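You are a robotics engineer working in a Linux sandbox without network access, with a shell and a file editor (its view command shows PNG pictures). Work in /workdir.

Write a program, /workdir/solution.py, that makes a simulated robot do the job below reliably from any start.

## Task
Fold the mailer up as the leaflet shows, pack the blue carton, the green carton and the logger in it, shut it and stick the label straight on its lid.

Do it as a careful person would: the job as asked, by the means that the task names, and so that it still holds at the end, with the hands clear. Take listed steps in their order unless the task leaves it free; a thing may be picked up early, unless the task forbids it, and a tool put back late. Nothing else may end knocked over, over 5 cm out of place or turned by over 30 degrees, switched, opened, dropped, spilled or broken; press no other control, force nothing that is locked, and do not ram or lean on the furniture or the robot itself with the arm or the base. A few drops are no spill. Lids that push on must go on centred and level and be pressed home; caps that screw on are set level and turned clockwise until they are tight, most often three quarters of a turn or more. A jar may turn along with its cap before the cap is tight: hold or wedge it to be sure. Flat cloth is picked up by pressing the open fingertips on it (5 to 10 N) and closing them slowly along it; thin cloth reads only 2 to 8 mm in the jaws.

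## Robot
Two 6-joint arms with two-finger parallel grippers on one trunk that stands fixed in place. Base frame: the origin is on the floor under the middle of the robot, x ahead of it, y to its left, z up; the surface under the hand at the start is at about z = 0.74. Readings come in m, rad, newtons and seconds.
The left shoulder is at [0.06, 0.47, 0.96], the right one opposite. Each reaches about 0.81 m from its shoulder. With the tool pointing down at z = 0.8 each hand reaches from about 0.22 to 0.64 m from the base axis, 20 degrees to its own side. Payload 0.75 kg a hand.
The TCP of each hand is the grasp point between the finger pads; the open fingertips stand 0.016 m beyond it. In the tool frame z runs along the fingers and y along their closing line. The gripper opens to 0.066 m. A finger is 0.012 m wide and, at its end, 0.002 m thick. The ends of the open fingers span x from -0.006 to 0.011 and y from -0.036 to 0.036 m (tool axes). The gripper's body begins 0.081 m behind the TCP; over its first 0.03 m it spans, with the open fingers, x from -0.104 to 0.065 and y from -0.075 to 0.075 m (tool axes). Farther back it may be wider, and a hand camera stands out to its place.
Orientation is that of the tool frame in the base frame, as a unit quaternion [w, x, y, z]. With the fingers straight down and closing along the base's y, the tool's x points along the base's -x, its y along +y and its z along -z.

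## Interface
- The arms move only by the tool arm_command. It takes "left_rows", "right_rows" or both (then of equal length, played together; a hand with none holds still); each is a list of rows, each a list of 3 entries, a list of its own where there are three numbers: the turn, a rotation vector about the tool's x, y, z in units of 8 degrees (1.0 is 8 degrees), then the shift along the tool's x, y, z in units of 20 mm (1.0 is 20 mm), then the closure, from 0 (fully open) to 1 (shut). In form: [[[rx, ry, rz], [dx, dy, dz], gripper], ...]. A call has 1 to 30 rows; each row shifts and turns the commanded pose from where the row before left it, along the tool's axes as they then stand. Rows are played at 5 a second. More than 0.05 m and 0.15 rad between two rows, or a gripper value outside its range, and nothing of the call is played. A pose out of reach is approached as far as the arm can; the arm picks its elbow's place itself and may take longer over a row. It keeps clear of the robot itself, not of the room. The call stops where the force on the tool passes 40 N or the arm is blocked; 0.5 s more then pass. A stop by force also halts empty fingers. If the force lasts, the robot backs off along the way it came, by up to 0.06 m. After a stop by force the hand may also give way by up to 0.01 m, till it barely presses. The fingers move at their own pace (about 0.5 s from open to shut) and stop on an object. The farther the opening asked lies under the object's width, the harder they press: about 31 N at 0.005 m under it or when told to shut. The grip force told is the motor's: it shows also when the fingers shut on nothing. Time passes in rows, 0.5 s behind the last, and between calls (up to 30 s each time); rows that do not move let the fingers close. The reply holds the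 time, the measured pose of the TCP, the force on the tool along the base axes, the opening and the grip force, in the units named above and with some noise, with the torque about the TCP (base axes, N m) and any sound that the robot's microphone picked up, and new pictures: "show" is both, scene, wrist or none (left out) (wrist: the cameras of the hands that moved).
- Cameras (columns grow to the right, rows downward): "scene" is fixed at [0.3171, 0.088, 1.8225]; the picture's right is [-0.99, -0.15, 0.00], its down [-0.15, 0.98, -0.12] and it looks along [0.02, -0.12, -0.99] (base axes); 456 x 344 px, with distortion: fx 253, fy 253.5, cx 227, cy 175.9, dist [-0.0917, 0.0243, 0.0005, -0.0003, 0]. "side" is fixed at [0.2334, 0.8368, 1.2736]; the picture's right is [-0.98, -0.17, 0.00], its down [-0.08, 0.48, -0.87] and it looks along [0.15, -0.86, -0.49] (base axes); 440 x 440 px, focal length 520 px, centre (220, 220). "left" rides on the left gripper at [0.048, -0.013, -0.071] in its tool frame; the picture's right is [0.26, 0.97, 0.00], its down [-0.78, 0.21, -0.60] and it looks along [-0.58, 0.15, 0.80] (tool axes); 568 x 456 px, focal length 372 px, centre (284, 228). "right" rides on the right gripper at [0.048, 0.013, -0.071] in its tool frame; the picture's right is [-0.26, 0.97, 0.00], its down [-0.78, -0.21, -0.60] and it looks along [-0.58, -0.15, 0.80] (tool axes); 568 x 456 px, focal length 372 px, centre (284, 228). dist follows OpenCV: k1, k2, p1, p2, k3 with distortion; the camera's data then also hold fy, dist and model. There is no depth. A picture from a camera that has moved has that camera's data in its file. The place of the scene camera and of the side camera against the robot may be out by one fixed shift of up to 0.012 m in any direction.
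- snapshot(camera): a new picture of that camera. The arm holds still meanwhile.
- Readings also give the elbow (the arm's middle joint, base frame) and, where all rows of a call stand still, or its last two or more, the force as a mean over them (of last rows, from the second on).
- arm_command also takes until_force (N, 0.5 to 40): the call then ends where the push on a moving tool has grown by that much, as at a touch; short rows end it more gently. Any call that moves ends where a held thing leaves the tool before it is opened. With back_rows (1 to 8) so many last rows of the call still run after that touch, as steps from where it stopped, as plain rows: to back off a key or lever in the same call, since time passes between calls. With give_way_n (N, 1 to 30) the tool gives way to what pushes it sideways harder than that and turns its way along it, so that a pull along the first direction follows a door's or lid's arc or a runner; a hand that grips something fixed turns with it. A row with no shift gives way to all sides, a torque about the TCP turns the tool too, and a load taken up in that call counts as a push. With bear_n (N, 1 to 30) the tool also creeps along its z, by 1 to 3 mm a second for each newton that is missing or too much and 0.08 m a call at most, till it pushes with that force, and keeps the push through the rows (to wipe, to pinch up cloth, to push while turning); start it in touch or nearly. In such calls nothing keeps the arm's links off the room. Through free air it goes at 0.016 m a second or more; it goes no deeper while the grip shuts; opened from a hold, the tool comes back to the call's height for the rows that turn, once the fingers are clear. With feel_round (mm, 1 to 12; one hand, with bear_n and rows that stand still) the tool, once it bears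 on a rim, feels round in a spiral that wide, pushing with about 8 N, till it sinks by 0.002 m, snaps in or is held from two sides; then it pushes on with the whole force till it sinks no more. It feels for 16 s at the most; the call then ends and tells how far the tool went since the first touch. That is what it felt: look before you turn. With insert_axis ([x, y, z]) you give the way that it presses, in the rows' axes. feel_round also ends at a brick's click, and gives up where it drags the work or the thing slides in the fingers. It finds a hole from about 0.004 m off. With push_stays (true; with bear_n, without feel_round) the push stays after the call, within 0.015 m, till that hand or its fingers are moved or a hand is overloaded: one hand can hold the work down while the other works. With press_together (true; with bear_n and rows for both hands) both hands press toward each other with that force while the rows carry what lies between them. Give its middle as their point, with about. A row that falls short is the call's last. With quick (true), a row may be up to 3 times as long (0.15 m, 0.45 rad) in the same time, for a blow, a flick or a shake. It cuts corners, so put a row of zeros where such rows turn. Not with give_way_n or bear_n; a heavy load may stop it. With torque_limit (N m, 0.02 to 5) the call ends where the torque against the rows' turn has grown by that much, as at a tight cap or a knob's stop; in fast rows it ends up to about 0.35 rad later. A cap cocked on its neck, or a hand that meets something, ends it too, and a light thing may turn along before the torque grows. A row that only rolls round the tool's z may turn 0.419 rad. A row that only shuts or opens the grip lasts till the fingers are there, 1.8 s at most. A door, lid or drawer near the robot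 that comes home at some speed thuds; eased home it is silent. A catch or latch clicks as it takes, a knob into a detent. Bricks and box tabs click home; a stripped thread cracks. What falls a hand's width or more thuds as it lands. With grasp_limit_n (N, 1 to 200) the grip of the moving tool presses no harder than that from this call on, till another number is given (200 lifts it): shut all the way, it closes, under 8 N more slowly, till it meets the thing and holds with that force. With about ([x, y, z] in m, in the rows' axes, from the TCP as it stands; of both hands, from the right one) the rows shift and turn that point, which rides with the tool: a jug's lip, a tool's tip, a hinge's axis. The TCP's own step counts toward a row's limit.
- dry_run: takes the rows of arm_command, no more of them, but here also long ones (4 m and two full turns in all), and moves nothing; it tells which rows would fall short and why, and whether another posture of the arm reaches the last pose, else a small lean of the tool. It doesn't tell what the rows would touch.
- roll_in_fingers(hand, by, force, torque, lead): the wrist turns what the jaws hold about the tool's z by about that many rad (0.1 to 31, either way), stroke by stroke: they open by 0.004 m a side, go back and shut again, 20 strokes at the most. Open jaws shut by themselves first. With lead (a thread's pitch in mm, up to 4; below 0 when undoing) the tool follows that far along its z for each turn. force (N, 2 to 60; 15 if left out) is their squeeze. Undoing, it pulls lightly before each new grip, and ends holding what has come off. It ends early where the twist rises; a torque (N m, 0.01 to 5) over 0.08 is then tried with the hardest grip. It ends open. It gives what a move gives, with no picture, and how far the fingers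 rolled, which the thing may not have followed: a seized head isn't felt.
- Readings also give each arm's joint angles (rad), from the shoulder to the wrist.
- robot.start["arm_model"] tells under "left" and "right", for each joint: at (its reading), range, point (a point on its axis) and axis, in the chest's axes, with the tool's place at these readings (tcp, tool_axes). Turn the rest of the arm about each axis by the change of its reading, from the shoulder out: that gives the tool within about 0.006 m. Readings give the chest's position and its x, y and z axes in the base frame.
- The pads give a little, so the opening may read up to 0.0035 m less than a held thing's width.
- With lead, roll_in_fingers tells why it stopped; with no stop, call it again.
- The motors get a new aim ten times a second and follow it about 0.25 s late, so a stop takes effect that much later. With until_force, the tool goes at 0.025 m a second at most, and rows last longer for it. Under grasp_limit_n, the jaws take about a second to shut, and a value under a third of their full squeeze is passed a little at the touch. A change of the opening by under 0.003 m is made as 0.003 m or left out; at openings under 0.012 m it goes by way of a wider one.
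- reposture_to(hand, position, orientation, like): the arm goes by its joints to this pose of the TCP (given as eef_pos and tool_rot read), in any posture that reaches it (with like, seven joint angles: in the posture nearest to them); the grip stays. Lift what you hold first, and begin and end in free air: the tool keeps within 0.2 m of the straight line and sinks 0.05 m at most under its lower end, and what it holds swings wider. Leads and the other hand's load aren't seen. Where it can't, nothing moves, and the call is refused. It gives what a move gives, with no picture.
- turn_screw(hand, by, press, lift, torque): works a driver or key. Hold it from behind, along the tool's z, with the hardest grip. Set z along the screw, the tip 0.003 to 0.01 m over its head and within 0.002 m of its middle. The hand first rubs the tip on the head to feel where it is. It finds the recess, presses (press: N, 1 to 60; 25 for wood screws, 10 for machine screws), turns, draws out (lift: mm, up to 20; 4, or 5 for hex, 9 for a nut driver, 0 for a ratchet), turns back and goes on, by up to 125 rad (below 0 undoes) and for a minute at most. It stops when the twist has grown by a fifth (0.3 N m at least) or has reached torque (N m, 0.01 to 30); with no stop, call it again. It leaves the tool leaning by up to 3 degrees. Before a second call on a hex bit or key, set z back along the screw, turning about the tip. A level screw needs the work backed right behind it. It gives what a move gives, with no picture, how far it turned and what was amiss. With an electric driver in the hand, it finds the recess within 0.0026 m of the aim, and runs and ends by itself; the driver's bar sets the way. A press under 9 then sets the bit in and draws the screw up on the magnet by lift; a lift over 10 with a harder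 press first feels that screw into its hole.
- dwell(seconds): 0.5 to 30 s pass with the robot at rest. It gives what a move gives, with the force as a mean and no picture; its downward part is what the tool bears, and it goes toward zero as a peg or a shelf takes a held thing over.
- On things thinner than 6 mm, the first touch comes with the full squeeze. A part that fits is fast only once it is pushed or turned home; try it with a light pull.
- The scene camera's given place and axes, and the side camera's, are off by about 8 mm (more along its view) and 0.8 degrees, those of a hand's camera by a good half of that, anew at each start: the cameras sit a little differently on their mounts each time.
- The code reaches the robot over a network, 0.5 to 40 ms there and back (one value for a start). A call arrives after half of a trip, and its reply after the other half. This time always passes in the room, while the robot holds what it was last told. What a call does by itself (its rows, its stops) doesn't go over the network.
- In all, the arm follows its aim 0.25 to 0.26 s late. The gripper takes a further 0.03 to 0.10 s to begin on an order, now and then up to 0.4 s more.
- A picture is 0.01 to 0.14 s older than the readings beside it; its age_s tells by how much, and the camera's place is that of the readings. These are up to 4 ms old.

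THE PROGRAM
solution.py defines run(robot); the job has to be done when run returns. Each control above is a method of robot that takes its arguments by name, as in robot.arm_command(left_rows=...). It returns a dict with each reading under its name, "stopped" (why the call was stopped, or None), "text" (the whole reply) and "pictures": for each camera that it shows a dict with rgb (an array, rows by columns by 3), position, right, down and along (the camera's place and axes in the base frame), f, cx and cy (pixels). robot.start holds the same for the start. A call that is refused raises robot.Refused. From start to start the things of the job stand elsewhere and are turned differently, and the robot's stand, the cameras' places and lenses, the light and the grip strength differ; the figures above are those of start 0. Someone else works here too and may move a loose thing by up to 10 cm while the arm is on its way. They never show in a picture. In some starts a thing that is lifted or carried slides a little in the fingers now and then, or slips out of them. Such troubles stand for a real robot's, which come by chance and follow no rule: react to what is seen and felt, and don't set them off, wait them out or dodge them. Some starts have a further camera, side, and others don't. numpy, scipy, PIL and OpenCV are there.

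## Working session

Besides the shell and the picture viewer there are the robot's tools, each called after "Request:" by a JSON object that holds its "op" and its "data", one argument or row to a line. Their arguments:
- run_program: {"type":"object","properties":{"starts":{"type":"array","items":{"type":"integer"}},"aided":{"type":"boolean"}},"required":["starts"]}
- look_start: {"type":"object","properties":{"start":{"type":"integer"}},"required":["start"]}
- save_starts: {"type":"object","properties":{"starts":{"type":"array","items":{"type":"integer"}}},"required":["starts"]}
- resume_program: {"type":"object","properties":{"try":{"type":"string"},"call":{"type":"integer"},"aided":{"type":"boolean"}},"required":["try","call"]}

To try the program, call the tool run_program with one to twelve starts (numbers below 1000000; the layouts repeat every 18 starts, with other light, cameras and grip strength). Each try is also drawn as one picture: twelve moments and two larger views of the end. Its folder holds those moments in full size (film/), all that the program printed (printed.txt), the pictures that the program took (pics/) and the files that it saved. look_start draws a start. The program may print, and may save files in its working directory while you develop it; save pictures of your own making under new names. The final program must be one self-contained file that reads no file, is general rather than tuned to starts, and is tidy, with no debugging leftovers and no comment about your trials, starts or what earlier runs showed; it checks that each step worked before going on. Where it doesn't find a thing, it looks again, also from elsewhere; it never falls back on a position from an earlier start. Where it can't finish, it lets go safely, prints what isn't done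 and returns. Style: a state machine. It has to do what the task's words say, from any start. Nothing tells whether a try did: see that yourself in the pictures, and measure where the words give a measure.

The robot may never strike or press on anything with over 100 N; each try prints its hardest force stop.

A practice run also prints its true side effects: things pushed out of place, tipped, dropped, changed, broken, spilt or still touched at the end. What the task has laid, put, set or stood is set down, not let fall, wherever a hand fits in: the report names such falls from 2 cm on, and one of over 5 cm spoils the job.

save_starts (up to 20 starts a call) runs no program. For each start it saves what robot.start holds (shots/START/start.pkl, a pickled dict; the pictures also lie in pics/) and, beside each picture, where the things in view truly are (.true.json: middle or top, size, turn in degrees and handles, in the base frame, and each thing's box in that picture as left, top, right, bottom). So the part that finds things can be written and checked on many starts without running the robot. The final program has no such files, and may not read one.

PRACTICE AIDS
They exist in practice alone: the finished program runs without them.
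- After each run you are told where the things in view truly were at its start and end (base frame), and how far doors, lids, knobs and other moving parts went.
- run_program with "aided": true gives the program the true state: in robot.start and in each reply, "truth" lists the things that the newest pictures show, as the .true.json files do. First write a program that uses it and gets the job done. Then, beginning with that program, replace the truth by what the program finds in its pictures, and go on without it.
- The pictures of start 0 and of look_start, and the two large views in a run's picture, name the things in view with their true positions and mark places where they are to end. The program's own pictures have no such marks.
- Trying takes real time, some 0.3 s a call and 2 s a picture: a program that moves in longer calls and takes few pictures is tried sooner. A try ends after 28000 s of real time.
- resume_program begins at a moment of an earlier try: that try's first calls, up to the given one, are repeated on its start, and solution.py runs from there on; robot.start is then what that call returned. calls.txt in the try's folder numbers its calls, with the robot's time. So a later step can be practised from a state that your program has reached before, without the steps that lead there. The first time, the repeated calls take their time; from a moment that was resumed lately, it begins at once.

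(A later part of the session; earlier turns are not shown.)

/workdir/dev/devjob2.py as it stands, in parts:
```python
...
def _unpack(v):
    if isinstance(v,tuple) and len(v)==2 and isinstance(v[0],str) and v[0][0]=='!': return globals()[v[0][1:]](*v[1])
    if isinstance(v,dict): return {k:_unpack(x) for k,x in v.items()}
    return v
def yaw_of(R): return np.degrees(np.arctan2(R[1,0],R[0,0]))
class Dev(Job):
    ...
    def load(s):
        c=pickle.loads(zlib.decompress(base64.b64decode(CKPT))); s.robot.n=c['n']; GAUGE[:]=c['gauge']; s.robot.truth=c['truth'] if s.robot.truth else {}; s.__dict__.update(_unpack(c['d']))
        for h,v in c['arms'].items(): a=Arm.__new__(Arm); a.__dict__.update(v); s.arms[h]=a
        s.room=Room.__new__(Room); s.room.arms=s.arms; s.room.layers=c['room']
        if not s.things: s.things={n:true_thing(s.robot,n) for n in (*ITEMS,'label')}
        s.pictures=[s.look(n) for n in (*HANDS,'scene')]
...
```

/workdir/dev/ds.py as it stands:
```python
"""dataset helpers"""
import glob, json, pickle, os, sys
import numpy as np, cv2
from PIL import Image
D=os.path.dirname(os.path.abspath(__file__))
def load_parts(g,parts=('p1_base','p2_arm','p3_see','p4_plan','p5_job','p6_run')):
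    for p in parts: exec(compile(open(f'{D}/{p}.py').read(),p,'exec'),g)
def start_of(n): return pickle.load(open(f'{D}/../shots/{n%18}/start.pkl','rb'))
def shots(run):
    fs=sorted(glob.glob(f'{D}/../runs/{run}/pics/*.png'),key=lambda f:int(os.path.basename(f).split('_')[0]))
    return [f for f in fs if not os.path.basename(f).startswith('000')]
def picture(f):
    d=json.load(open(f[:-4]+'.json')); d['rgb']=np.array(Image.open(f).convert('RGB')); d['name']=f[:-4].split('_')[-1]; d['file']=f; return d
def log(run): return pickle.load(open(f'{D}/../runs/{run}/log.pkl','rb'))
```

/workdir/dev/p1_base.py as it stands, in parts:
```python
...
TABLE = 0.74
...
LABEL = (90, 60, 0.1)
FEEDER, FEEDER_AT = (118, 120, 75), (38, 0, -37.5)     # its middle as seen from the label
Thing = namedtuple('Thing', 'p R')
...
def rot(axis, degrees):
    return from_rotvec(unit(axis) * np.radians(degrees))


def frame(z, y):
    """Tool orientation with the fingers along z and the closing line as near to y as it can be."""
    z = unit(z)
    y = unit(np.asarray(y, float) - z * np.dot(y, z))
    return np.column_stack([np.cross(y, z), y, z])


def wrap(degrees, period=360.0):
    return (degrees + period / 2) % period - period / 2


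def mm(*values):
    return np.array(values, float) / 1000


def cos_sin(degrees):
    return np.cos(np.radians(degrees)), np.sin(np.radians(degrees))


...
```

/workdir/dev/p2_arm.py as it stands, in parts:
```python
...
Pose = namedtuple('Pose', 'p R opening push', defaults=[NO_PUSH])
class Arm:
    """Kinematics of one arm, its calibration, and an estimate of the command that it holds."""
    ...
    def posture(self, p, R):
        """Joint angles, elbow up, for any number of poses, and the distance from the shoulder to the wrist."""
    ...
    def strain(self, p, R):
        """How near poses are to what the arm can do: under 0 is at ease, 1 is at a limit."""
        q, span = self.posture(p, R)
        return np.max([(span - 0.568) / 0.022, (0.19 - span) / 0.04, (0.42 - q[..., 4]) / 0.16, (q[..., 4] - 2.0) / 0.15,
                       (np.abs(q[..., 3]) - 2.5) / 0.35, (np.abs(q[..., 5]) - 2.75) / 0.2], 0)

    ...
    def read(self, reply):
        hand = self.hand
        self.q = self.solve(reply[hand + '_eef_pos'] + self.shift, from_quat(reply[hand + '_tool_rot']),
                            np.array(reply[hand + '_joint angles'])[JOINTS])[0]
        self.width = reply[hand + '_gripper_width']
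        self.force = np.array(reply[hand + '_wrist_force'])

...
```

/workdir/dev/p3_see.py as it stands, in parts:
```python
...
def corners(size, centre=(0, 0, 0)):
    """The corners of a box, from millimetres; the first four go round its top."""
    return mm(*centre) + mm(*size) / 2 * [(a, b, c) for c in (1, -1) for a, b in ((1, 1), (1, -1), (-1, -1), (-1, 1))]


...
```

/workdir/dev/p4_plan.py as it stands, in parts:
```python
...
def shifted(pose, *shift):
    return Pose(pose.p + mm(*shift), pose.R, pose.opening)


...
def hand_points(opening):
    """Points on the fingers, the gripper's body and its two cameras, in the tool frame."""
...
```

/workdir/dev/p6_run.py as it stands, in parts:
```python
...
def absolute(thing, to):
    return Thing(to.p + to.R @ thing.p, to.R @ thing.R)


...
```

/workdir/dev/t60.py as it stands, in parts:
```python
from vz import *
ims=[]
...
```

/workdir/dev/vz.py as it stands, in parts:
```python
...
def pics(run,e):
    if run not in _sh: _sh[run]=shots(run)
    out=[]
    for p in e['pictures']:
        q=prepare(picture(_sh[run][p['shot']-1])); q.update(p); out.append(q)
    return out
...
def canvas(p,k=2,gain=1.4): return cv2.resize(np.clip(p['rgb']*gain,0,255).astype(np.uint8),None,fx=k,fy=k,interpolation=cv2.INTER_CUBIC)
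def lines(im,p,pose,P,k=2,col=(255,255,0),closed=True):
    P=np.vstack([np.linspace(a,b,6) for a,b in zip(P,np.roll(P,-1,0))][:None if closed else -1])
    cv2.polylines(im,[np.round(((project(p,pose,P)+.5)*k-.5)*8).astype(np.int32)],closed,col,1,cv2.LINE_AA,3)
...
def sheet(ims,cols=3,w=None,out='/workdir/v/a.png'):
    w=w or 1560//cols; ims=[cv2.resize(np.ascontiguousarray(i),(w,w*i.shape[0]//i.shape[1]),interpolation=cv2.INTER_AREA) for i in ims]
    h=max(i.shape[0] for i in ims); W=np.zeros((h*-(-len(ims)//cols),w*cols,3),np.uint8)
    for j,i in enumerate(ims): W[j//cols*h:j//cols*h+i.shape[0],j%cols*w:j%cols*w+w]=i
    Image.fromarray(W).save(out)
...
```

```bash
cd /workdir; for n in 57 59 65; do echo == $n; sed -n '/raise the front wall/,$p' runs/074_start$n/out.txt | grep -v "^[0-9]* fold\|drag\|  by" | cut -c1-200; done; echo == 64; tail -32 runs/074_start64/out.txt | cut -c1-200; echo == 62; sed -n '/shut the lid/,$p' runs/074_start62/out.txt | cut -c1-200
```

```text
== 57
107 raise the front wall
  slide [440. -40. -10.]
  [124]  | [441.  -38.2  -9.3] [ 0.2 -0.1 -0.3] 
  [139] front=73(73) Li=20(16) | [444.5 -39.8 -11. ] [ 0.7  0.4 -0. ] 
139 pry the tuck flap
  [151]  | [327.6 -86.8 -19.4] [ 0.9  0.3 -0.4] 
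  [167] front=77(73) | [326.6 -84.9 -19.7] [0.9 0.2 0.3] 
  [183] tuck=8(8) | [322.8 -83.6 -20.1] [-0.   0.5 -0.1] 
  [199] front=73(73) tuck=15(16) | [313.4 -78.  -21.1] [ 0.7  0.1 -0.1] 
199 raise the back wall
  [211] front=77(74) | [325.6 -69.    0.4] [-0.1  0.1  0.4] 
  [235] front=73(73) back=77(77) tuck=19(17) Li=14(12) | [327.9 -69.8   1.8] [ 0.1 -0.6 -0.2] 
  [250] back=71(70) Lbe=78(77) Lfe=3(0) | [328.7 -69.    2. ] [ 0.9 -0.9  0. ] 
  [265] front=69(70) Lfe=80(81) Li=11(12) | [329.7 -67.3   2.1] [-0.1 -0.1  0.1] 
  [277] front=73(74) | [427.4  -9.4   1.5] [ 0.7 -0.3 -0.5] 
  [292] Rbe=78(77) | [429.  -11.    1.5] [0.2 0.1 0.5] 
  [307] Rfe=80(78) | [430.  -12.8   1.3] [ 0.3 -0.6  0.3] 
307 raise the right side wall
  [319]  | [384.5   9.6   0.9] [-0.3 -0.3 -0.1] 
  [334] Ro=44(42) | [385.6   7.3   0.7] [-0.2 -0.6 -0.3] 
334 raise the left side wall
  [346]  | [386.5 -88.1   1.2] [0.7 0.1 0.2] 
  [361] Lo=49(44) | [385.7 -88.7   1.3] [-0.1 -0.5  0.3] 
361 roll the left inner wall in
  [373] back=68(69) | [454.3 -59.2  -8.9] [-1.4 -0.1  0.1] 
  [392] back=76(84) Lbe=80(89) Lo=58(52) Lt=0(46) Li=10(64) Rbe=77(88) | [440.9 -50.1  -7. ] [ 0.1  0.  -0. ] 
   > 401 stopped in row 24 (left hand): the force on the tool passed its limit at 40 N (the readings are from after the stop); the commanded pose is now the measured one
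roll the left inner wall in: a move was stopped
  [406] front=74(90) Lbe=80(125) Lo=52(52) Lt=56(47) Li=56(62) Rbe=77(77) | [436.9 -47.3  -8.9] [ 1.1 -0.2 -0.9] 
could not roll the left inner wall in: the mailer does not look as it should
undone ['roll the left inner wall in'] calls 435 real 1384 s
== 59
120 raise the front wall
  slide [440. -40. -10.]
  [137]  | [436.4 -32.8 -10.5] [ 0.7  0.6 -0.5] 
  [152] front=78(76) | [438.3 -34.4 -11.8] [ 0.6 -0.   0.2] 
152 pry the tuck flap
  [164]  | [329.3 -89.1 -18.1] [-0.5  0.3 -0.1] 
  [180] tuck=12(13) | [322.1 -83.6 -18.8] [0.4 0.8 0.2] 
180 raise the back wall
  [192] front=81(76) Rfe=-4(0) | [316.7 -58.9   1.5] [0.  0.4 0.5] 
  [216] front=77(76) back=76(77) tuck=15(14) Li=13(11) Rfe=-1(0) | [318.8 -58.5   3.3] [ 0.1 -0.2  0.3] 
  DOUBT
  [223]  | [319.1 -58.7   3.3] [ 0.3 -0.3  0.3] 
  [233]  | [344.  -59.3 -10.3] [-0.7  0.  -0.3] 
  [248] back=70(70) Lbe=77(77) Li=11(12) | [345.6 -57.8 -10.2] [-0.1 -0.4 -0.2] 
  [263] Lfe=80(81) | [347.4 -55.  -10.2] [-0.3  0.3 -0.2] 
  [275]  | [417.5  13.2   1.5] [ 0.8 -0.5  0.5] 
  [290] Rbe=80(79) | [418.9  11.2   1.3] [ 1.2 -0.4  0.3] 
  [305] Rfe=81(79) Ri=18(14) | [419.8  10.    1.1] [1.1 0.3 0.1] 
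305 raise the right side wall
  [317]  | [426.2   9.4  11.3] [ 0.5 -0.2  0.3] 
  [332] front=75(75) Rbe=80(87) Ro=44(43) | [426.4   9.8  11.3] [0.7 0.1 0.3] 
332 raise the left side wall
  [344]  | [458.2 -27.8   2. ] [ 0.4 -0.4  0. ] 
  [359] Lo=47(43) Rbe=80(79) | [457.9 -28.3   2.2] [0.2 0.1 0.2] 
359 roll the left inner wall in
  [378] back=74(86) Lbe=82(77) Lfe=84(81) Lo=55(51) Lt=0(50) Li=11(62) Rbe=79(118) | [453.2 -19.6   3.2] [0.5 0.7 0.2] 
   > 389 stopped in row 4 (left hand): the force on the tool passed its limit at 43 N (the readings are from after the stop); the commanded pose is now the measured one
roll the left inner wall in: a move was stopped
  [394] front=76(89) Lbe=83(124) Lo=52(69) Lt=56(50) Li=56(62) Rbe=80(80) | [451.5 -24.9  -0.1] [ 0.8  0.4 -0.1] 
  [406] front=77(77) back=74(74) Lbe=83(78) Lo=52(52) | [458.9  -5.6 -18.2] [ 0.2  0.7 -0.2] 
roll the left inner wall in: a move was stopped
  [426]  | [443.   10.6 -19.2] [ 0.3  1.  -0.2] 
  [450] front=80(80) back=76(80) Lfe=81(81) Li=56(68) Ro=39(36) | [434.2  62.2 -16.1] [ 0.5  0.5 -0.1] AGAIN
could not roll the left inner wall in: it did not work in 4 attempts
undone ['roll the left inner wall in'] calls 452 real 1413 s
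== 65
119 raise the front wall
  slide [440. -50. -10.]
   > 125 stopped in row 3 (right hand): the force on the tool passed its limit at 40 N (the readings are from after the stop); the commanded pose is now the measured one
raise the front wall: a move was stopped
  [130]  | [405.1 -40.9  -1. ] [ 0.6 -0.5  0. ] 
  slide [440. -50. -10.]
   > 136 stopped in row 2 (right hand): the force on the tool passed its limit at 40 N (the readings are from after the stop); the commanded pose is now the measured one
raise the front wall: a move was stopped
  [141] Li=19(15) | [410.  -42.3  -1.9] [0.4 0.1 0.1] 
  [156] front=76(71) Rfe=-3(0) | [414.8 -42.6  -4.7] [ 0.3 -0.1  0.3] 
156 pry the tuck flap
  [168] front=72(71) Li=16(15) Rfe=0(0) | [359.5 -47.1 -28.2] [ 0.9 -0.6 -0.2] 
  [184] tuck=5(7) | [356.7 -44.9 -29. ] [ 0.1 -0.5  0. ] 
  [200] tuck=15(17) | [348.1 -38.  -29.8] [ 0.5 -0.5  0.2] 
200 raise the back wall
  [212] front=76(71) | [325.7 -37.9   1.5] [ 0.2 -0.4  0.5] 
  [236] front=72(71) back=76(77) tuck=22(19) Li=11(11) | [328.9 -38.6   2.8] [ 0.3 -0.1 -0.2] 
  [248]  | [346.4 -56.9  -8.1] [ 0.8  0.6 -0.1] 
  [263] back=70(70) Lbe=78(77) | [347.5 -55.4  -7.9] [0.9 0.1 0.1] 
  [278] Lfe=76(78) | [347.3 -54.9  -7.9] [0.7 0.6 0.1] 
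  [290]  | [446.4  10.7   1.1] [-0.2  0.2  0.1] 
  [305] Rbe=79(78) | [447.2  10.2   1.2] [0.7 0.7 0.2] 
  [320] front=69(69) Rfe=79(78) | [447.9   9.8   1. ] [0.3 0.3 0. ] 
320 raise the right side wall
  [332]  | [456.1  61.2  -8.5] [0.5 0.6 0.5] 
  [347] back=67(69) Ro=47(44) | [456.8  60.7  -8.7] [0.2 1.2 0.3] 
347 raise the left side wall
  [359] front=72(71) | [457.3 -17.8   1.6] [ 0.7  0.6 -0.4] 
  [374] Lo=45(42) | [457.1 -17.9   1.7] [-0.5  0.6 -0.3] 
374 roll the left inner wall in
  [393] back=74(83) Lbe=81(78) Lfe=81(78) Lo=55(52) Lt=0(45) Li=12(63) | [445.4 -13.    3.1] [-0.1  1.4  0.1] 
  [405] back=72(74) Rw=-3(-1) | [459.2 -34.7  -7.9] [0.6 0.8 0.1] 
   > 414 stopped in row 23 (left hand): the force on the tool passed its limit at 40 N (the readings are from after the stop); the commanded pose is now the measured one
roll the left inner wall in: a move was stopped
  [419] front=72(88) back=74(85) Lbe=80(110) Lo=52(52) Lt=56(45) Li=56(62) | [464.6 -39.2 -14.8] [1.1 0.2 0.2] 
  [440] Lbe=81(78) Lt=56(38) Li=56(69) | [454.7 -37.4 -11.3] [ 1.2  1.1 -0.3] 
could not roll the left inner wall in: the mailer does not look as it should
undone ['roll the left inner wall in'] calls 469 real 1449 s
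== 64
  [106] Ri=15(15) | [343.   59.1  -6.9] [ 0.5 -0.4  0.1] 
106 pry the front wall
  slide [390.  60.   0.]
   > 112 stopped in row 3 (right hand): the force on the tool passed its limit at 40 N (the readings are from after the stop); the commanded pose is now the measured one
pry the front wall: a move was stopped
  [117]  | [348.   60.7  -8.3] [ 0.4 -0.8 -0.3] 
  slide [390.  60.   0.]
   > 123 stopped in row 3 (right hand): the force on the tool passed its limit at 40 N (the readings are from after the stop); the commanded pose is now the measured one
pry the front wall: a move was stopped
  [128]  | [350.9  61.6  -9.1] [ 0.4 -0.9 -0.1] 
  slide [390.  60.   0.]
  [144]  | [388.7  59.7  -1. ] [ 0.1 -0.8  0. ] 
  by left
  [160] front=16(17) | [395.2  56.7  -0.1] [-0.3 -0.8 -0.1] 
160 raise the front wall
  by right
  [175] front=72(71) | [398.8  56.8   2.2] [-0.7 -0.7  0.2] 
175 pry the tuck flap
  drag [400.  60.  40.]
  [187]  | [395.7  58.3  41.6] [ 0.1 -1.2 -0.4] 
  by left
  [203] Li=14(15) | [395.6  57.5  41.9] [ 0.1  0.  -0.1] 
  by left
  [219]  | [395.6  55.8  41.9] [ 0.1 -0.6 -0.1] 
  by left
  [235]  | [395.7  55.4  42. ] [ 0.1 -0.1  0. ] 
  by left
  [251]  | [395.6  54.5  42.2] [0.  0.  0.2] 
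  by left
  [267] tuck=5(6) | [393.1  49.5  42.5] [ 0.5 -1.  -0.5] 
could not pry the tuck flap: it did not work in 5 attempts
undone ['pry the tuck flap'] calls 269 real 766 s
== 62
579 shut the lid
  drag [400.  70.  20.]
  [591]  | [400.6  70.   20.3] [-0.8  0.4  0.3] 
  by left
  [607] back=92(91) lid=90(91) tuck=88(88) Lw=89(89) Rw=89(89) | [401.   70.5  19.9] [-0.4  0.9 -0.1] 
607 stick the label on
  spot label [-2.   0.7  1.5] -0.4 
  spot label [-2.2  0.8  1.4] -0.4 
stick the label on: the label is not seen to sit in the fingers
  [626]  | [400.8  70.4  19.9] [-0.5  0.7 -0.1] 
  spot label [-2.2  0.3  1.2] -0.7 
  spot label [-1.9  0.7  1. ] -0.7 
  held label [ 1.1 -3.2  1.9] [-1.1  4.9  5. ] err [ 15.   -2.7 -15.5]
  held label [ 2.2  0.1 -0. ] [0.1 1.  0.6] err [ 16.5  -4.3 -17.4]
  [653]  | [401.5  70.9  20. ] [-0.9  0.3 -0. ] 
  NOT SEEN label
  NOT SEEN label
  NOT SEEN label
  NOT SEEN label
  NOT SEEN label
  NOT SEEN label
  NOT SEEN label
  NOT SEEN label
  NOT SEEN label
  NOT SEEN label
  NOT SEEN label
  NOT SEEN label
could not stick the label on: the label is nowhere to be seen
undone ['stick the label on'] calls 679 real 2067 s
```

```bash
cd /workdir; cat > dev/summ.py <<'E'
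"""summ.py run : retries, setbacks and stops of each start"""
import sys,glob,re,pickle
for d in sorted(glob.glob(f'/workdir/runs/{sys.argv[1]}_*'),key=lambda d:int(d.split('start')[1])):
    L=open(d+'/out.txt').read().split('\n'); out=[]
    try: log=pickle.load(open(d+'/log.pkl','rb'))
    except Exception: log=[]
    tries={}
    for e in log: tries[e['state']]=max(tries.get(e['state'],0),e['attempt']+1)
    out+=[f'{k.replace("the ","")} x{v}' for k,v in tries.items() if v>1]
    st=''
    for l in L:
        m=re.match(r'\d+ (.*)',l)
        if m: st=m[1].replace('the ','')
        if 'DOUBT' in l: out.append('doubt@'+st)
        if 'AGAIN' in l: out.append('again@'+st)
        if 'NOT SEEN' in l and 'unseen@'+st not in out: out.append('unseen@'+st)
        if 'SIDE' in l: out.append('side@'+st)
        if l.startswith('   >') and 'click' not in l: out.append(l[5:45].replace('stopped in ','').replace(' hand): the force on','')+'@'+st)
        elif re.match(r'[a-z].*: ',l): out.append(l.replace('the ','')[:70])
    print(d.split('start')[1],'|',' | '.join(out))
E
python3 dev/summ.py 074; grep -h "  in \|held\|label seen" runs/074_start5[4568]/out.txt | cut -c1-120
```

```text
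54 | pry tuck flap x4
55 | pry tuck flap x2 | unseen@survey table
56 | stick label on x3 | stick label on: label is not seen to sit in fingers | stick label on: label is not seen to sit in fingers
57 | pry tuck flap x3 | roll left inner wall in x3 | unseen@survey table | 401 row 24 (left hand): the f@roll left inner wall in | roll left inner wall in: a move was stopped | could not roll left inner wall in: mailer does not look as it should
58 | pry left side flap x2 | pry tuck flap x2 | side@survey table | 45 row 3 (right hand): the fo@pry left side flap | pry left side flap: a move was stopped
59 | roll left inner wall in x4 | doubt@fold left back ear in | 389 row 4 (left hand): the fo@roll left inner wall in | roll left inner wall in: a move was stopped | roll left inner wall in: a move was stopped | again@roll left inner wall in | could not roll left inner wall in: it did not work in 4 attempts
60 | stick label on x2 | stick label on: label is not seen to sit in fingers
61 | pry tuck flap x2 | unseen@stick label on
62 | stick label on x3 | stick label on: label is not seen to sit in fingers | unseen@stick label on | could not stick label on: label is nowhere to be seen
63 | pry tuck flap x2
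64 | pry front wall x3 | pry tuck flap x5 | 112 row 3 (right hand): the f@pry front wall | pry front wall: a move was stopped | 123 row 3 (right hand): the f@pry front wall | pry front wall: a move was stopped | could not pry tuck flap: it did not work in 5 attempts
65 | raise front wall x3 | pry tuck flap x2 | roll left inner wall in x4 | 125 row 3 (right hand): the f@raise front wall | raise front wall: a move was stopped | 136 row 2 (right hand): the f@raise front wall | raise front wall: a move was stopped | 414 row 23 (left hand): the f@roll left inner wall in | roll left inner wall in: a move was stopped | could not roll left inner wall in: mailer does not look as it should
  held blue carton [-2.2  0.1  0.5] [-0.  -1.3  0.3] err [-0.9 -1.1  0.4]
  in blue carton [ 1.5 55.4 18. ] 1 tilt 0
  held green carton [-1.5  0.1 -0.1] [0.  0.6 0.2] err [-1.3 -0.4 -0. ]
  in green carton [  1.2 -48.7  13. ] -0 tilt 0
  held logger [-0.4  0.3 -0.7] [-0.  -0.9  0. ] err [-0.9 -0.5 -0.3]
  in blue carton [ 0.6 58.  18. ] 0 tilt 0
  in green carton [  0.4 -49.   13. ] 0 tilt 0
  in logger [ 0.1  1.  12. ] 0 tilt 0
  held label [-6.5  0.2 -0.9] [-0.8 -0.2 -0.9] err [0.2 0.2 2.1]
  held label [ 0.2 -0.1  0.3] [0.2 0.5 0.5] err [0.1 0.3 1.6]
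  label seen at [  3.2 -21.5  56.2] true [  3.  -20.7  57. ] -0 [0.795, 0.798]
  label seen at [  3.2 -21.5  56.2] true [  3.  -20.7  57. ] -0 [0.795, 0.798]
  label seen at [  3.4 -22.   55.2] true [  3.6 -21.5  57. ] -0 [0.795, 0.798]
  held blue carton [-1.8 -0.1  1. ] [ 0.  -1.  -0.1] err [-0.8 -1.5 -0.8]
  in blue carton [ 1.9 54.9 18. ] 0 tilt 0
  held green carton [-0.8  0.2 -0.5] [-0.1  0.2  0.3] err [-0.4 -0.7 -1.1]
  in green carton [  2.2 -47.2  13. ] 0 tilt 0
  held logger [-0.3  0.5 -1.5] [-0.  -0.6 -0.1] err [ 0.1 -0.5 -1.1]
  in blue carton [ 2. 56. 18.] -1 tilt 0
  in green carton [  1.9 -51.   13. ] 1 tilt 0
  in logger [ 0.9 -1.  12. ] -0 tilt 0
  held label [ 4.2 -0.8  0.6] [ 0.4  0.5 -0.9] err [0.9 0.7 2. ]
  held label [0.1 0.1 0.5] [-0.6 -0.3 -0.4] err [1.7 0.7 2.1]
  label seen at [  2.4 -20.4  56.8] true [  2.1 -20.1  57. ] 0 [0.795, 0.798]
  label seen at [  2.4 -20.4  56.8] true [  2.1 -20.1  57. ] 0 [0.795, 0.798]
  label seen at [  2.2 -20.5  57.3] true [  3. -20.  57.] 0 [0.795, 0.798]
  held blue carton [ 0.1 -0.2  0.2] [ 0.2  0.2 -0.1] err [-0.4 -0.4 -0.1]
  in blue carton [ 0.6 54.5 18. ] -0 tilt 0
  held green carton [0.6 0.4 0.8] [0.1 2.7 0.2] err [ 0.8 -0.2  0. ]
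  in green carton [ -3.4 -49.3  13. ] -0 tilt 0
  held logger [-0.3  0.6 -0.9] [-0.1 -1.1 -0. ] err [ 0.6  0.2 -0.8]
  in blue carton [ 0.2 54.9 18. ] -0 tilt 0
  in green carton [ -3.2 -51.1  13. ] -0 tilt 0
  in logger [ 1.  -2.1 12. ] -0 tilt 0
  held label [ 5.2 -1.2  0.5] [-0.6 -0.5 -2.8] err [1.  1.7 1.9]
  held label [-0.5  0.3 -0.1] [0.2 0.7 0.2] err [1.6 1.9 2.5]
  label seen at [  3.4 -22.9  56.4] true [  2.4 -23.   57. ] -1 [0.795, 0.798]
  label seen at [  3.4 -22.9  56.4] true [  2.4 -23.   57. ] -1 [0.795, 0.798]
  label seen at [  4.  -23.   56.2] true [  3.  -23.6  57. ] -1 [0.795, 0.798]
  held blue carton [-0.8  0.1  0.8] [ 0.1 -0.7  0.1] err [-0.3 -0.8  1.5]
  in blue carton [ 1.1 55.3 18. ] -0 tilt 0
  held green carton [-0.8 -0.1  1. ] [-0.   3.6  0. ] err [ 0.3 -1.3  0.8]
  in green carton [  0.9 -49.4  13. ] -0 tilt 0
  held logger [-0.8  0.5 -1.4] [-0.  -0.8 -0.1] err [-0.1 -0.4 -0.4]
  in blue carton [ 1.5 55.9 18. ] -0 tilt 0
  in green carton [  1.  -50.1  13. ] -0 tilt 0
  in logger [ 1.2 -0.1 12. ] -0 tilt 0
  held label [0.9 0.8 0.4] [-0.9 -0.4 -0.2] err [-0.2  0.7  0.9]
  held label [-0.8  0.8  0.4] [0.1 0.3 0.4] err [0.1 0.7 2.2]
  label seen at [  4.1 -22.8  57.1] true [  4.7 -23.3  57. ] -0 [0.795, 0.798]
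  label seen at [  4.1 -22.8  57.1] true [  4.7 -23.3  57. ] -0 [0.795, 0.798]
  label seen at [  4.1 -23.   56.7] true [  4.7 -22.9  57. ] -0 [0.795, 0.798]
```

```bash
cd /workdir; sed -n '374,393p' runs/074_start57/calls.txt | cut -c1-220; for n in 54 55 56 57 58 59 60 61 62 63 65; do echo -n "$n: "; python3 - <<E
import pickle,numpy as np
L=pickle.load(open('runs/074_start$n/log.pkl','rb'))
e=[e for e in L if e['state']=='roll the left inner wall in' and e['kind']=='confirm'][0]
T=e['truth']; print(np.round(e['place']*[1000,1000,1]),{k:round(T['mailer '+k]['now']) for k in ('front wall','back wall','left front ear','left back ear','right front ear','right back ear','left outer wall','left inner wall')}.values(),'seen',[round(e['angles'][k]) for k in ('front','back')])
E
done
```

```text
374 705.6 s arm_command
375 705.7 s snapshot
376 705.7 s snapshot
377 706.9 s arm_command
378 710.7 s arm_command
379 711.7 s arm_command
380 712.8 s arm_command
381 715.4 s arm_command
382 720.8 s arm_command
383 722.5 s arm_command
384 724.5 s arm_command
385 726.7 s arm_command
386 727.8 s arm_command
387 730.2 s arm_command
388 736.8 s arm_command
389 737.6 s arm_command
390 737.6 s snapshot
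391 737.7 s snapshot
392 737.7 s snapshot
393 749.4 s arm_command
54: [460. -16.  -7.] dict_values([73, 67, 79, 78, 79, 77, 43, 15]) seen [74, 66]
55: [437. -36.   2.] dict_values([74, 68, 80, 76, 80, 79, 44, 15]) seen [75, 68]
56: [418.  12.   1.] dict_values([74, 69, 79, 76, 80, 77, 43, 14]) seen [75, 67]
57: [386. -89.   1.] dict_values([72, 69, 81, 77, 78, 77, 44, 16]) seen [73, 69]
58: [458. -16.  -8.] dict_values([73, 69, 80, 78, 80, 79, 43, 15]) seen [74, 68]
59: [458. -28.   2.] dict_values([75, 68, 81, 77, 79, 79, 43, 15]) seen [76, 67]
60: [396.   3.  -0.] dict_values([74, 69, 79, 77, 81, 78, 42, 16]) seen [76, 68]
61: [448. -15.  -8.] dict_values([75, 68, 81, 78, 81, 78, 43, 15]) seen [76, 68]
62: [429.  -8.   2.] dict_values([74, 69, 80, 78, 81, 80, 42, 15]) seen [74, 68]
63: [419.  15.   2.] dict_values([74, 69, 80, 77, 79, 79, 42, 15]) seen [75, 67]
65: [457. -18.   2.] dict_values([69, 68, 78, 77, 78, 78, 42, 15]) seen [70, 67]
```

```bash
cd /workdir; cat ck.sh; cat > dev/t61.py <<'E'
from vz import *
ims=[]
for run in ('074_start56','074_start60','074_start62'):
    for e in log(run):
        if e['kind']=='held' and e['name']=='label':
            p=pics(run,e)[0]; im=canvas(p,1,1.2); t=e['truth']['label']; hp,hR,w=e['hands']['right']
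            print(run,e['n'],np.round(t['centre'],3),t['yaw'],t['tilt'],'w',w,'label' in e['fresh'])
            th=absolute(_unpack(e['held']),Thing(hp,hR)); lines(im,p,p['pose'],corners(LABEL)[:4]@th.R.T+th.p,1)
            cv2.putText(im,f"{run[-2:]} {e['n']}",(10,30),0,0.9,(255,255,0),2)
            ims.append(im)
sheet(ims,4)
E
sed -i 's/^from vz import \*/from vz import *\nfrom vz import _unpack/' dev/t61.py; python3 dev/t61.py
```

```text
#!/bin/sh
# ck.sh runs/xxx N : embed checkpoint in solution.py
python3 -c "
import base64,zlib,sys
open('/workdir/solution.py','a').write('\nCKPT=%r\n'%base64.b64encode(zlib.compress(open('/workdir/$1/ck_$2.pkl','rb').read())).decode())"
074_start56 582 [ 0.4 -0.3  0.8] -66.0 0 w 0.016 True
074_start56 601 [ 0.4 -0.3  0.8] -66.0 1 w 0.016 True
074_start56 618 [0.4 0.1 0.9] -71.0 53 w 0.0008 True
074_start56 620 [0.4 0.1 0.8] -71.0 53 w 0.0008 True
074_start60 601 [ 0.4 -0.3  0.8] -79.0 0 w 0.016 True
074_start60 619 [0.4 0.1 0.9] -72.0 53 w 0.0 True
074_start60 621 [0.4 0.1 0.8] -72.0 54 w 0.0 True
074_start62 621 [ 0.3 -0.3  0.8] -89.0 0 w 0.0161 True
074_start62 637 [0.4 0.1 0.9] -70.0 62 w 0.0264 True
074_start62 639 [0.4 0.1 0.9] -74.0 61 w 0.0264 True
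```

View /workdir/v/a.png

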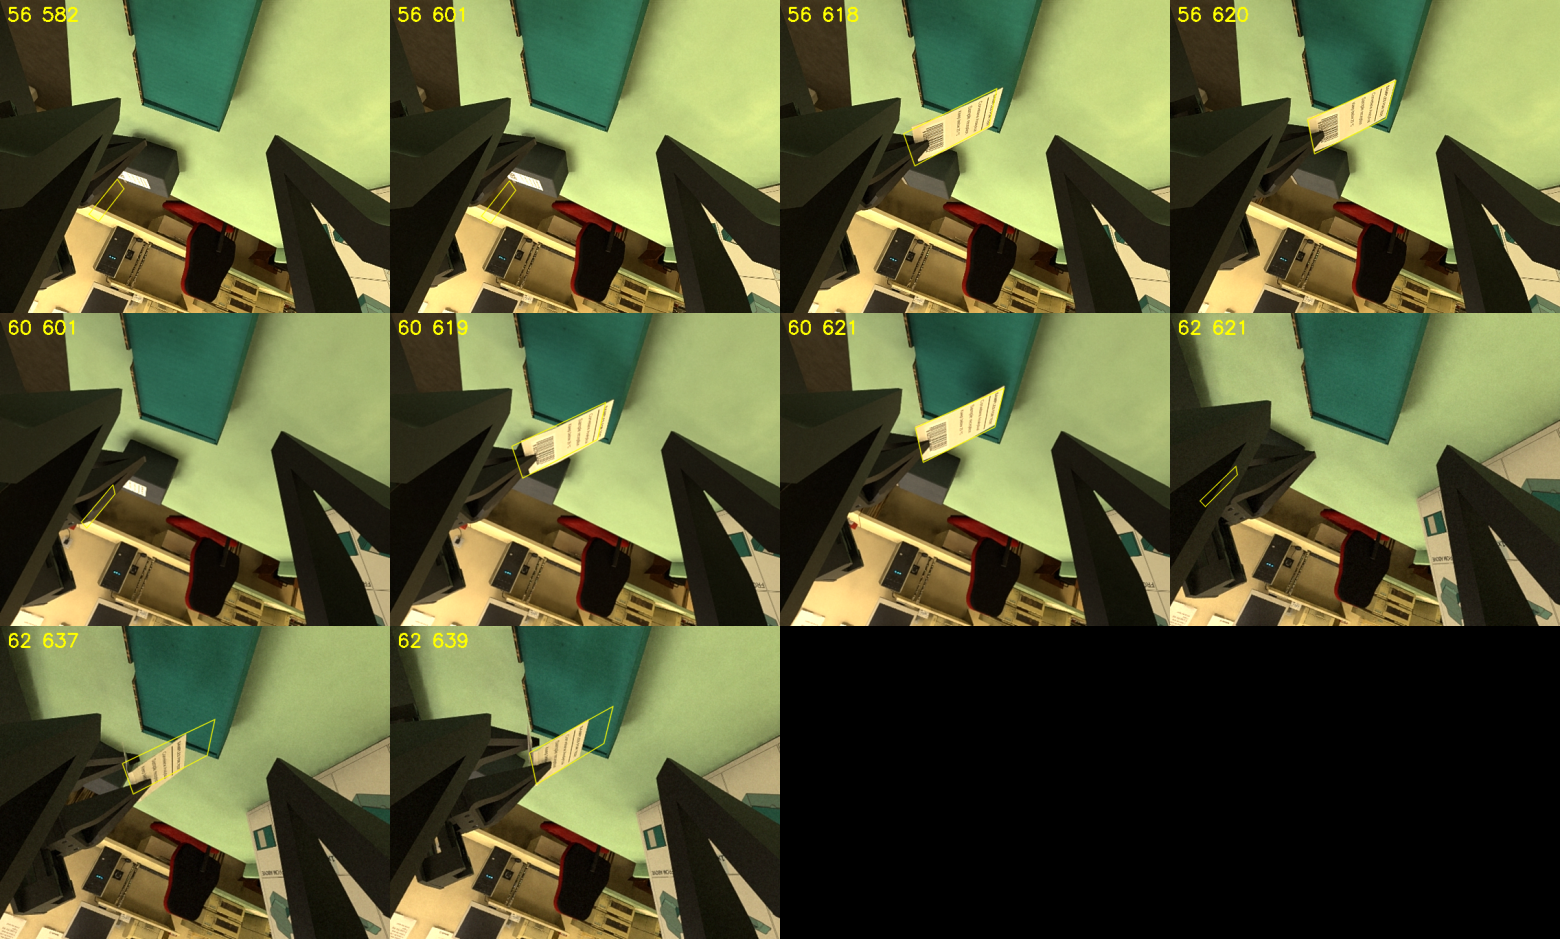

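```bash
cd /workdir; cat > dev/t62.py <<'E'
from vz import *
labels={}
for n in range(18):
    T={t['name']:t for f in glob.glob(f'/workdir/shots/{n}/pics/*.true.json') for t in json.load(open(f))['things']}
    if 'label' in T: t=T['label']; labels[n]=Thing(np.array(t['centre']),rot(Z,wrap(t['yaw']+90.,180)))
arm=Arm(start_of(0),'right')
def poses(label,a,b,flip):
    pads=rot(Y,a); R=frame(pads@rot(Z,b)@X,-flip*pads@Z); n=pads@Z
    out=[]
    for th,w in ((0,36),(a/2,20),(a,0)):
        c,s=cos_sin(th); edge=mm(-15-30*c,0,30*s); near=edge+pads@mm(13,0,0)
        tip=near+n*w/2000
        out.append(Pose(label.p+label.R@(tip-R@mm(2.3,0,16)),label.R@R,w/1000))
    out.append(shifted(out[0],0,0,60)); return out
def cost(label,a,b,flip):
    P=poses(label,a,b,flip); st=max(arm.strain(p.p,p.R) for p in P)
    pts=np.vstack([hand_points(p.opening)@p.R.T+p.p for p in P])
    gap=min(np.maximum(pts[:,0]-0.19,pts[:,2]-0.84).min(),(pts[:,2]-TABLE).min())
    body=np.vstack([hand_points(p.opening)[12:]@p.R.T+p.p for p in P])
    loc=np.abs((body-label.p)@label.R-mm(*FEEDER_AT))-mm(*FEEDER)/2
    gap=min(gap,loc.max(1).min())
    return max(st,(0.018-gap)/0.014),st,gap
for n,l in labels.items():
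    print('%2d'%n,np.round(l.p[:2],2),'%4.0f'%yaw_of(l.R),end=' |')
    for a in (20,30,40,45,50,55,60):
        best=min(((*cost(l,a,b,f),b,f) for b in range(-80,81,10) for f in (1,-1)),key=lambda c:max(c[0],0.2)+abs(c[3])/300+0.05*(c[4]<0))
        print(' %4.1f b%3d%s'%(best[0],best[3],'+-'[best[4]<0]),end='')
    print()
E
python3 dev/t62.py
```

```text
 0 [ 0.4 -0.3]   20 |  0.2 b 30+ -0.2 b 30+  0.1 b 20+  0.2 b-10+ -0.7 b-20+ -0.9 b-20+ -0.8 b-20+
 1 [ 0.3 -0.4]   18 |  0.6 b 70- -0.0 b 80+ -0.0 b 70+ -0.0 b 70+ -0.1 b 70+ -0.2 b 60- -0.2 b 60-
 2 [ 0.4 -0.3]   24 |  0.1 b 20+ -0.2 b-20+  0.1 b 10+ -0.8 b-20+ -0.7 b-20+ -0.5 b-20+ -0.4 b-20+
 3 [ 0.5 -0.4]   15 | -0.0 b-20+ -0.3 b-20+ -0.0 b 10+ -0.6 b-20+ -0.4 b-20+ -0.3 b-20+ -0.2 b-20+
 4 [ 0.3 -0.3]  -14 |  0.2 b-60+ -0.5 b-60+  0.1 b-50+ -0.0 b-50+  0.1 b-30+  0.2 b-20+ -0.1 b  0+
 5 [ 0.3 -0.4]   29 | -0.1 b 40- -0.8 b 40+ -0.1 b 30+  0.2 b 20+ -0.2 b 20-  0.1 b 10- -0.1 b 10-
 6 [ 0.4 -0.3]   10 |  0.1 b 60+ -0.0 b 40+ -0.1 b  0+ -0.1 b  0+  0.2 b  0+ -0.8 b-10+ -0.7 b-10+
 7 [ 0.4 -0.4]   15 |  0.1 b 50+ -0.3 b 40+  0.2 b 30+  0.1 b-20+  0.1 b-10+ -0.6 b-20+ -0.9 b-20+
 8 [ 0.3 -0.3]    1 |  2.2 b 80+  1.6 b 80-  1.6 b 80-  1.7 b  0+  1.4 b  0+  1.1 b 10+  0.9 b-10+
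 9 [ 0.4 -0.2]  -28 | -0.3 b-40+  0.2 b-20+ -0.2 b-10+ -0.0 b  0+ -0.4 b  0+ -1.1 b  0+ -1.6 b  0+
10 [ 0.3 -0.3]   15 |  0.2 b 60- -0.1 b 60+ -0.2 b 60+ -0.4 b 60+  0.1 b 40- -0.1 b 40- -0.1 b 30-
11 [ 0.4 -0.4]    9 | -0.0 b 40+  0.2 b-20+ -0.1 b-10+ -0.4 b-10+ -0.3 b-10+  0.1 b-10+  0.2 b-10+
12 [ 0.4 -0.3]  -11 |  0.1 b-40+ -0.5 b-30+ -0.1 b  0+ -0.9 b  0+ -1.2 b  0+ -1.3 b  0+ -1.1 b  0+
13 [ 0.3 -0.3]   -7 |  0.6 b-70+ -0.6 b-60+  0.1 b-50+  0.2 b-40+  0.1 b  0+ -0.2 b  0+ -0.4 b  0+
14 [ 0.4 -0.3]  -29 |  0.2 b  0+ -0.2 b  0+ -0.5 b  0+ -1.1 b  0+ -1.9 b  0+ -2.2 b  0+ -1.9 b  0+
15 [ 0.3 -0.4]    1 |  1.7 b 80-  1.2 b 80-  1.1 b 80-  1.7 b  0+  1.3 b  0+  1.0 b-10+  0.5 b-10+
16 [ 0.4 -0.4]    3 |  0.6 b-70+  0.1 b-60+ -0.2 b-60+  0.3 b-40+  0.1 b-10+ -0.3 b-10+ -0.2 b-10+
17 [ 0.4 -0.3]    7 |  0.6 b 80+ -0.4 b 60+ -0.5 b 60+  0.3 b  0+ -0.0 b  0+ -0.5 b-10+ -0.6 b-10+
```

```bash
cd /workdir; cat > dev/t63.py <<'E'
src=open('/workdir/dev/t62.py').read(); exec(src[:src.index('for n,l in labels')])
for n in (8,15,1):
    l=labels[n]; print(n,np.round(l.p*1000),yaw_of(l.R))
    for a in (45,50,55,60,65):
        print(' a',a,end=' ')
        for b in (-40,-30,-20,-10,0,10,20,30):
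            c=min(cost(l,a,b,f) for f in (1,-1)); print(' %4.1f/%3.0f'%(c[1],c[2]*1000),end='')
        print()
    P=poses(l,55,0,1); print([np.round(arm.posture(p.p,p.R)[0],2).tolist()+[round(arm.posture(p.p,p.R)[1],3)] for p in P[::3]])
print(arm.range)
E
python3 dev/t63.py; grep -h "spot label" runs/074_start*/out.txt | tail -40 | awk '{printf "%s | ", substr($0,14)} END{print ""}'
```

```text
8 [ 293. -310.  815.] 1.0
 a 45  -0.3/-22 -0.5/-21 -0.6/-14 -0.3/ -9  0.5/ -6  1.4/ -9  2.1/-14  2.5/-21
 a 50  -3.1/-17  0.1/-14  0.1/ -6  0.0/ -2  0.5/ -1  1.2/ -2  1.8/ -6  2.2/-14
 a 55  -3.2/-15  0.7/ -7  0.8/  1  0.8/  3  1.0/  1  0.9/  3  1.8/  1  1.9/ -7
 a 60   1.2/-10  1.3/  0 -1.7/  3 -0.9/  6 -0.1/  5  1.0/  6  2.0/  3  1.5/  0
 a 65   1.8/ -4 -2.7/ -2 -1.9/ 10 -1.1/  8 -0.1/ 10  1.5/  9  2.1/ 10  1.2/ -2
[[1.07, -0.03, 2.72, -1.37, 0.54, 0.73, np.float64(0.184)], [1.07, -0.3, 2.65, -0.92, 0.68, 0.2, np.float64(0.203)]]
15 [ 301. -357.  815.] 1.0
 a 45  -0.4/-15 -1.1/-17 -0.1/-14  0.8/ -9  1.5/ -6  2.3/ -9  2.7/-14  2.6/-14
 a 50   0.1/-14 -1.2/-14  0.2/ -6  0.6/ -1  1.3/  3  2.0/ -1  2.4/ -6  2.3/-13
 a 55  -2.2/-10  0.8/ -7  1.0/  1  0.2/  5  1.0/  9  1.6/  7  2.0/  1  2.0/ -9
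 a 60  -2.3/ -7  1.5/  0 -0.8/  3 -0.0/ 11  0.7/ 11  1.8/ 10  1.6/  3  1.6/  0
 a 65  -2.5/ -3 -1.8/ -2 -1.0/ 10 -0.3/ 14  0.5/ 14  2.2/ 13  1.2/ 10  1.2/ -2
[[0.87, -0.12, 2.84, -1.58, 0.45, 0.77, np.float64(0.15)], [0.87, -0.43, 2.76, -0.91, 0.58, 0.01, np.float64(0.173)]]
1 [ 306. -380.  815.] 18.0
 a 45   0.1/-24  0.9/-21  1.7/-14  2.3/-12  2.6/ -6  2.5/ -5  1.9/ -6  1.2/ -2
 a 50   0.3/-22  0.7/-14  1.4/ -6  1.9/ -3  2.2/  3  2.1/  2  1.6/  3  1.0/  4
 a 55   1.0/-17  1.5/ -7  1.0/ -4  1.5/  5  2.1/ 11  1.7/  5  1.2/ 11  0.6/  8
 a 60   1.7/-10  1.6/  0  0.6/  3  1.1/ 12  2.2/ 13  1.2/ 12  0.9/ 14  0.3/ 16
 a 65   1.6/ -4 -0.3/ -2  0.3/ 10  0.7/ 15  2.0/ 16  0.9/ 20  0.5/ 19  0.0/ 23
[[0.42, -0.22, 2.94, -2.84, 0.2, 1.36, np.float64(0.12)], [0.42, -0.58, 2.85, -0.22, 0.27, -1.28, np.float64(0.148)]]
[[-3.1  3.1]
 [-1.8  1.2]
 [ 0.   3.1]
 [-3.1  3.1]
 [-1.8  2.2]
 [-3.1  3.1]]
[-0.3  2.   0.4] -0.5  | [0.  0.7 0.4] -0.6  | [0.1 0.8 0.9] -0.5  | [1.3 1.7 0.5] 0.2  | [0.4 0.7 1. ] 0.1  | [0.4 0.1 1.4] 0.2  | [0.3 0.3 1.3] 0.0  | [ 0.5 -0.   1.8] 0.2  | [ 0.4 -0.   1.6] 0.2  | [-0.3 -0.4  1.5] -0.2  | [-0.4 -0.6  1.2] -0.1  | [-0.  -0.4  1.8] 0.2  | [-0.  -0.4  1.2] 0.1  | [-1.5  0.2  0.9] 0.3  | [-0.9  0.2  0.9] 0.6  | [-0.1 -0.6  0.5] 0.2  | [-0.1 -0.8  0.5] 0.1  | [0.3 1.3 1. ] -0.3  | [2.2 1.4 1. ] 0.8  | [1.1 0.5 1.8] 0.6  | [ 1.5 -0.1  1.6] 0.5  | [1.7 0.3 1.1] -0.5  | [1.1 0.2 1.4] -0.4  | [1.6 0.2 1.2] -0.4  | [-1.9  2.   0.5] -0.1  | [-2.2  2.   0.3] -0.1  | [-2.   2.2  0.4] -0.2  | [-1.7  0.9 -0.4] 0.1  | [-1.8  0.5  0.7] 0.2  | [-3.1  0.1  1.2] -0.3  | [-2.   0.7  1.5] -0.4  | [-2.2  0.8  1.4] -0.4  | [-2.2  0.3  1.2] -0.7  | [-1.9  0.7  1. ] -0.7  | [-1.2  0.2  0.3] 0.5  | [-1.  -1.   1.3] 0.4  | [-1.5 -1.   1.4] 0.5  | [-2.   1.6  0.7] -0.2  | [-0.6 -0.1  0.9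] 0.3  | 
```

```bash
cd /workdir; for n in 54 55 56 57 58 59 60 61 62 63 64 65; do echo -n "$n: "; sed -n '/pry the tuck/,/raise the back/p' runs/074_start$n/out.txt | grep -v "pry the\|raise the\|drag\|could\|undone" | sed -e 's/  by \(.\).*/\1/' -e 's/ *\[[0-9]*\] //' -e 's/front=[^ ]* //; s/[LR][a-z]*=[^ ]* //g' -e 's/\] \[.*/]/' -e 's/  */ /g' | tr '\n' ' '; echo; done; for n in 58 64 65; do grep -B3 -A1 "stopped in" runs/074_start$n/out.txt | grep "slide\|\[" | cut -c1-90 | head -4; done
```

```text
54:  | [388.8 18.5 41. ] l  | [389.9 18.7 41.3] l tuck=3(5) | [388.9 16.6 41.5] l tuck=7(8) | [384.7 11.3 42. ] l tuck=18(20) | [380.4 3.1 43.1] 
55:  | [389. 48.1 40.6] l tuck=5(7) | [388.7 47.3 40.8] l tuck=15(16) | [383.1 39.6 41.6] 
56:  | [317.4 147.2 8.6] l tuck=9(10) | [309. 142.7 9.5] 
57:  | [327.6 -86.8 -19.4] r | [326.6 -84.9 -19.7] r tuck=8(8) | [322.8 -83.6 -20.1] r tuck=15(16) | [313.4 -78. -21.1] 
58:  | [389.1 -16.9 -38.2] r  | [388.3 -15.3 -38.5] r tuck=15(16) | [382.8 -6.2 -39.3] 
59:  | [329.3 -89.1 -18.1] r tuck=12(13) | [322.1 -83.6 -18.8] 
60:  | [359.6 58.6 29. ] l tuck=12(13) | [354.6 53.9 29.3] 
61:  | [391. -26.4 -38.5] r | [389.6 -24.7 -38.5] r tuck=13(15) | [384.2 -16.2 -39. ] 
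62:  | [378.6 -24.4 -38.2] r tuck=9(10) | [377.9 -23.5 -38.6] 
63:  | [328.8 88.2 18.6] l tuck=3(4) | [328.6 86.3 18.9] l tuck=12(13) | [318.6 81. 20. ] 
64:  | [395.7 58.3 41.6] l | [395.6 57.5 41.9] l  | [395.6 55.8 41.9] l  | [395.7 55.4 42. ] l  | [395.6 54.5 42.2] l tuck=5(6) | [393.1 49.5 42.5] 
65: | [359.5 -47.1 -28.2] r tuck=5(7) | [356.7 -44.9 -29. ] r tuck=15(17) | [348.1 -38. -29.8] 
  [39]  | [323.9 -39.6 -35.7] [-0.1 -0.3  0.3] 
  slide [370. -20. -30.]
  [106] Ri=15(15) | [343.   59.1  -6.9] [ 0.5 -0.4  0.1] 
  slide [390.  60.   0.]
  [117]  | [348.   60.7  -8.3] [ 0.4 -0.8 -0.3] 
  slide [390.  60.   0.]
  [119] front=17(18) | [400.9 -38.6  -0. ] [ 0.4 -0.1 -0. ] 
  slide [440. -50. -10.]
  [130]  | [405.1 -40.9  -1. ] [ 0.6 -0.5  0. ] 
  slide [440. -50. -10.]
```

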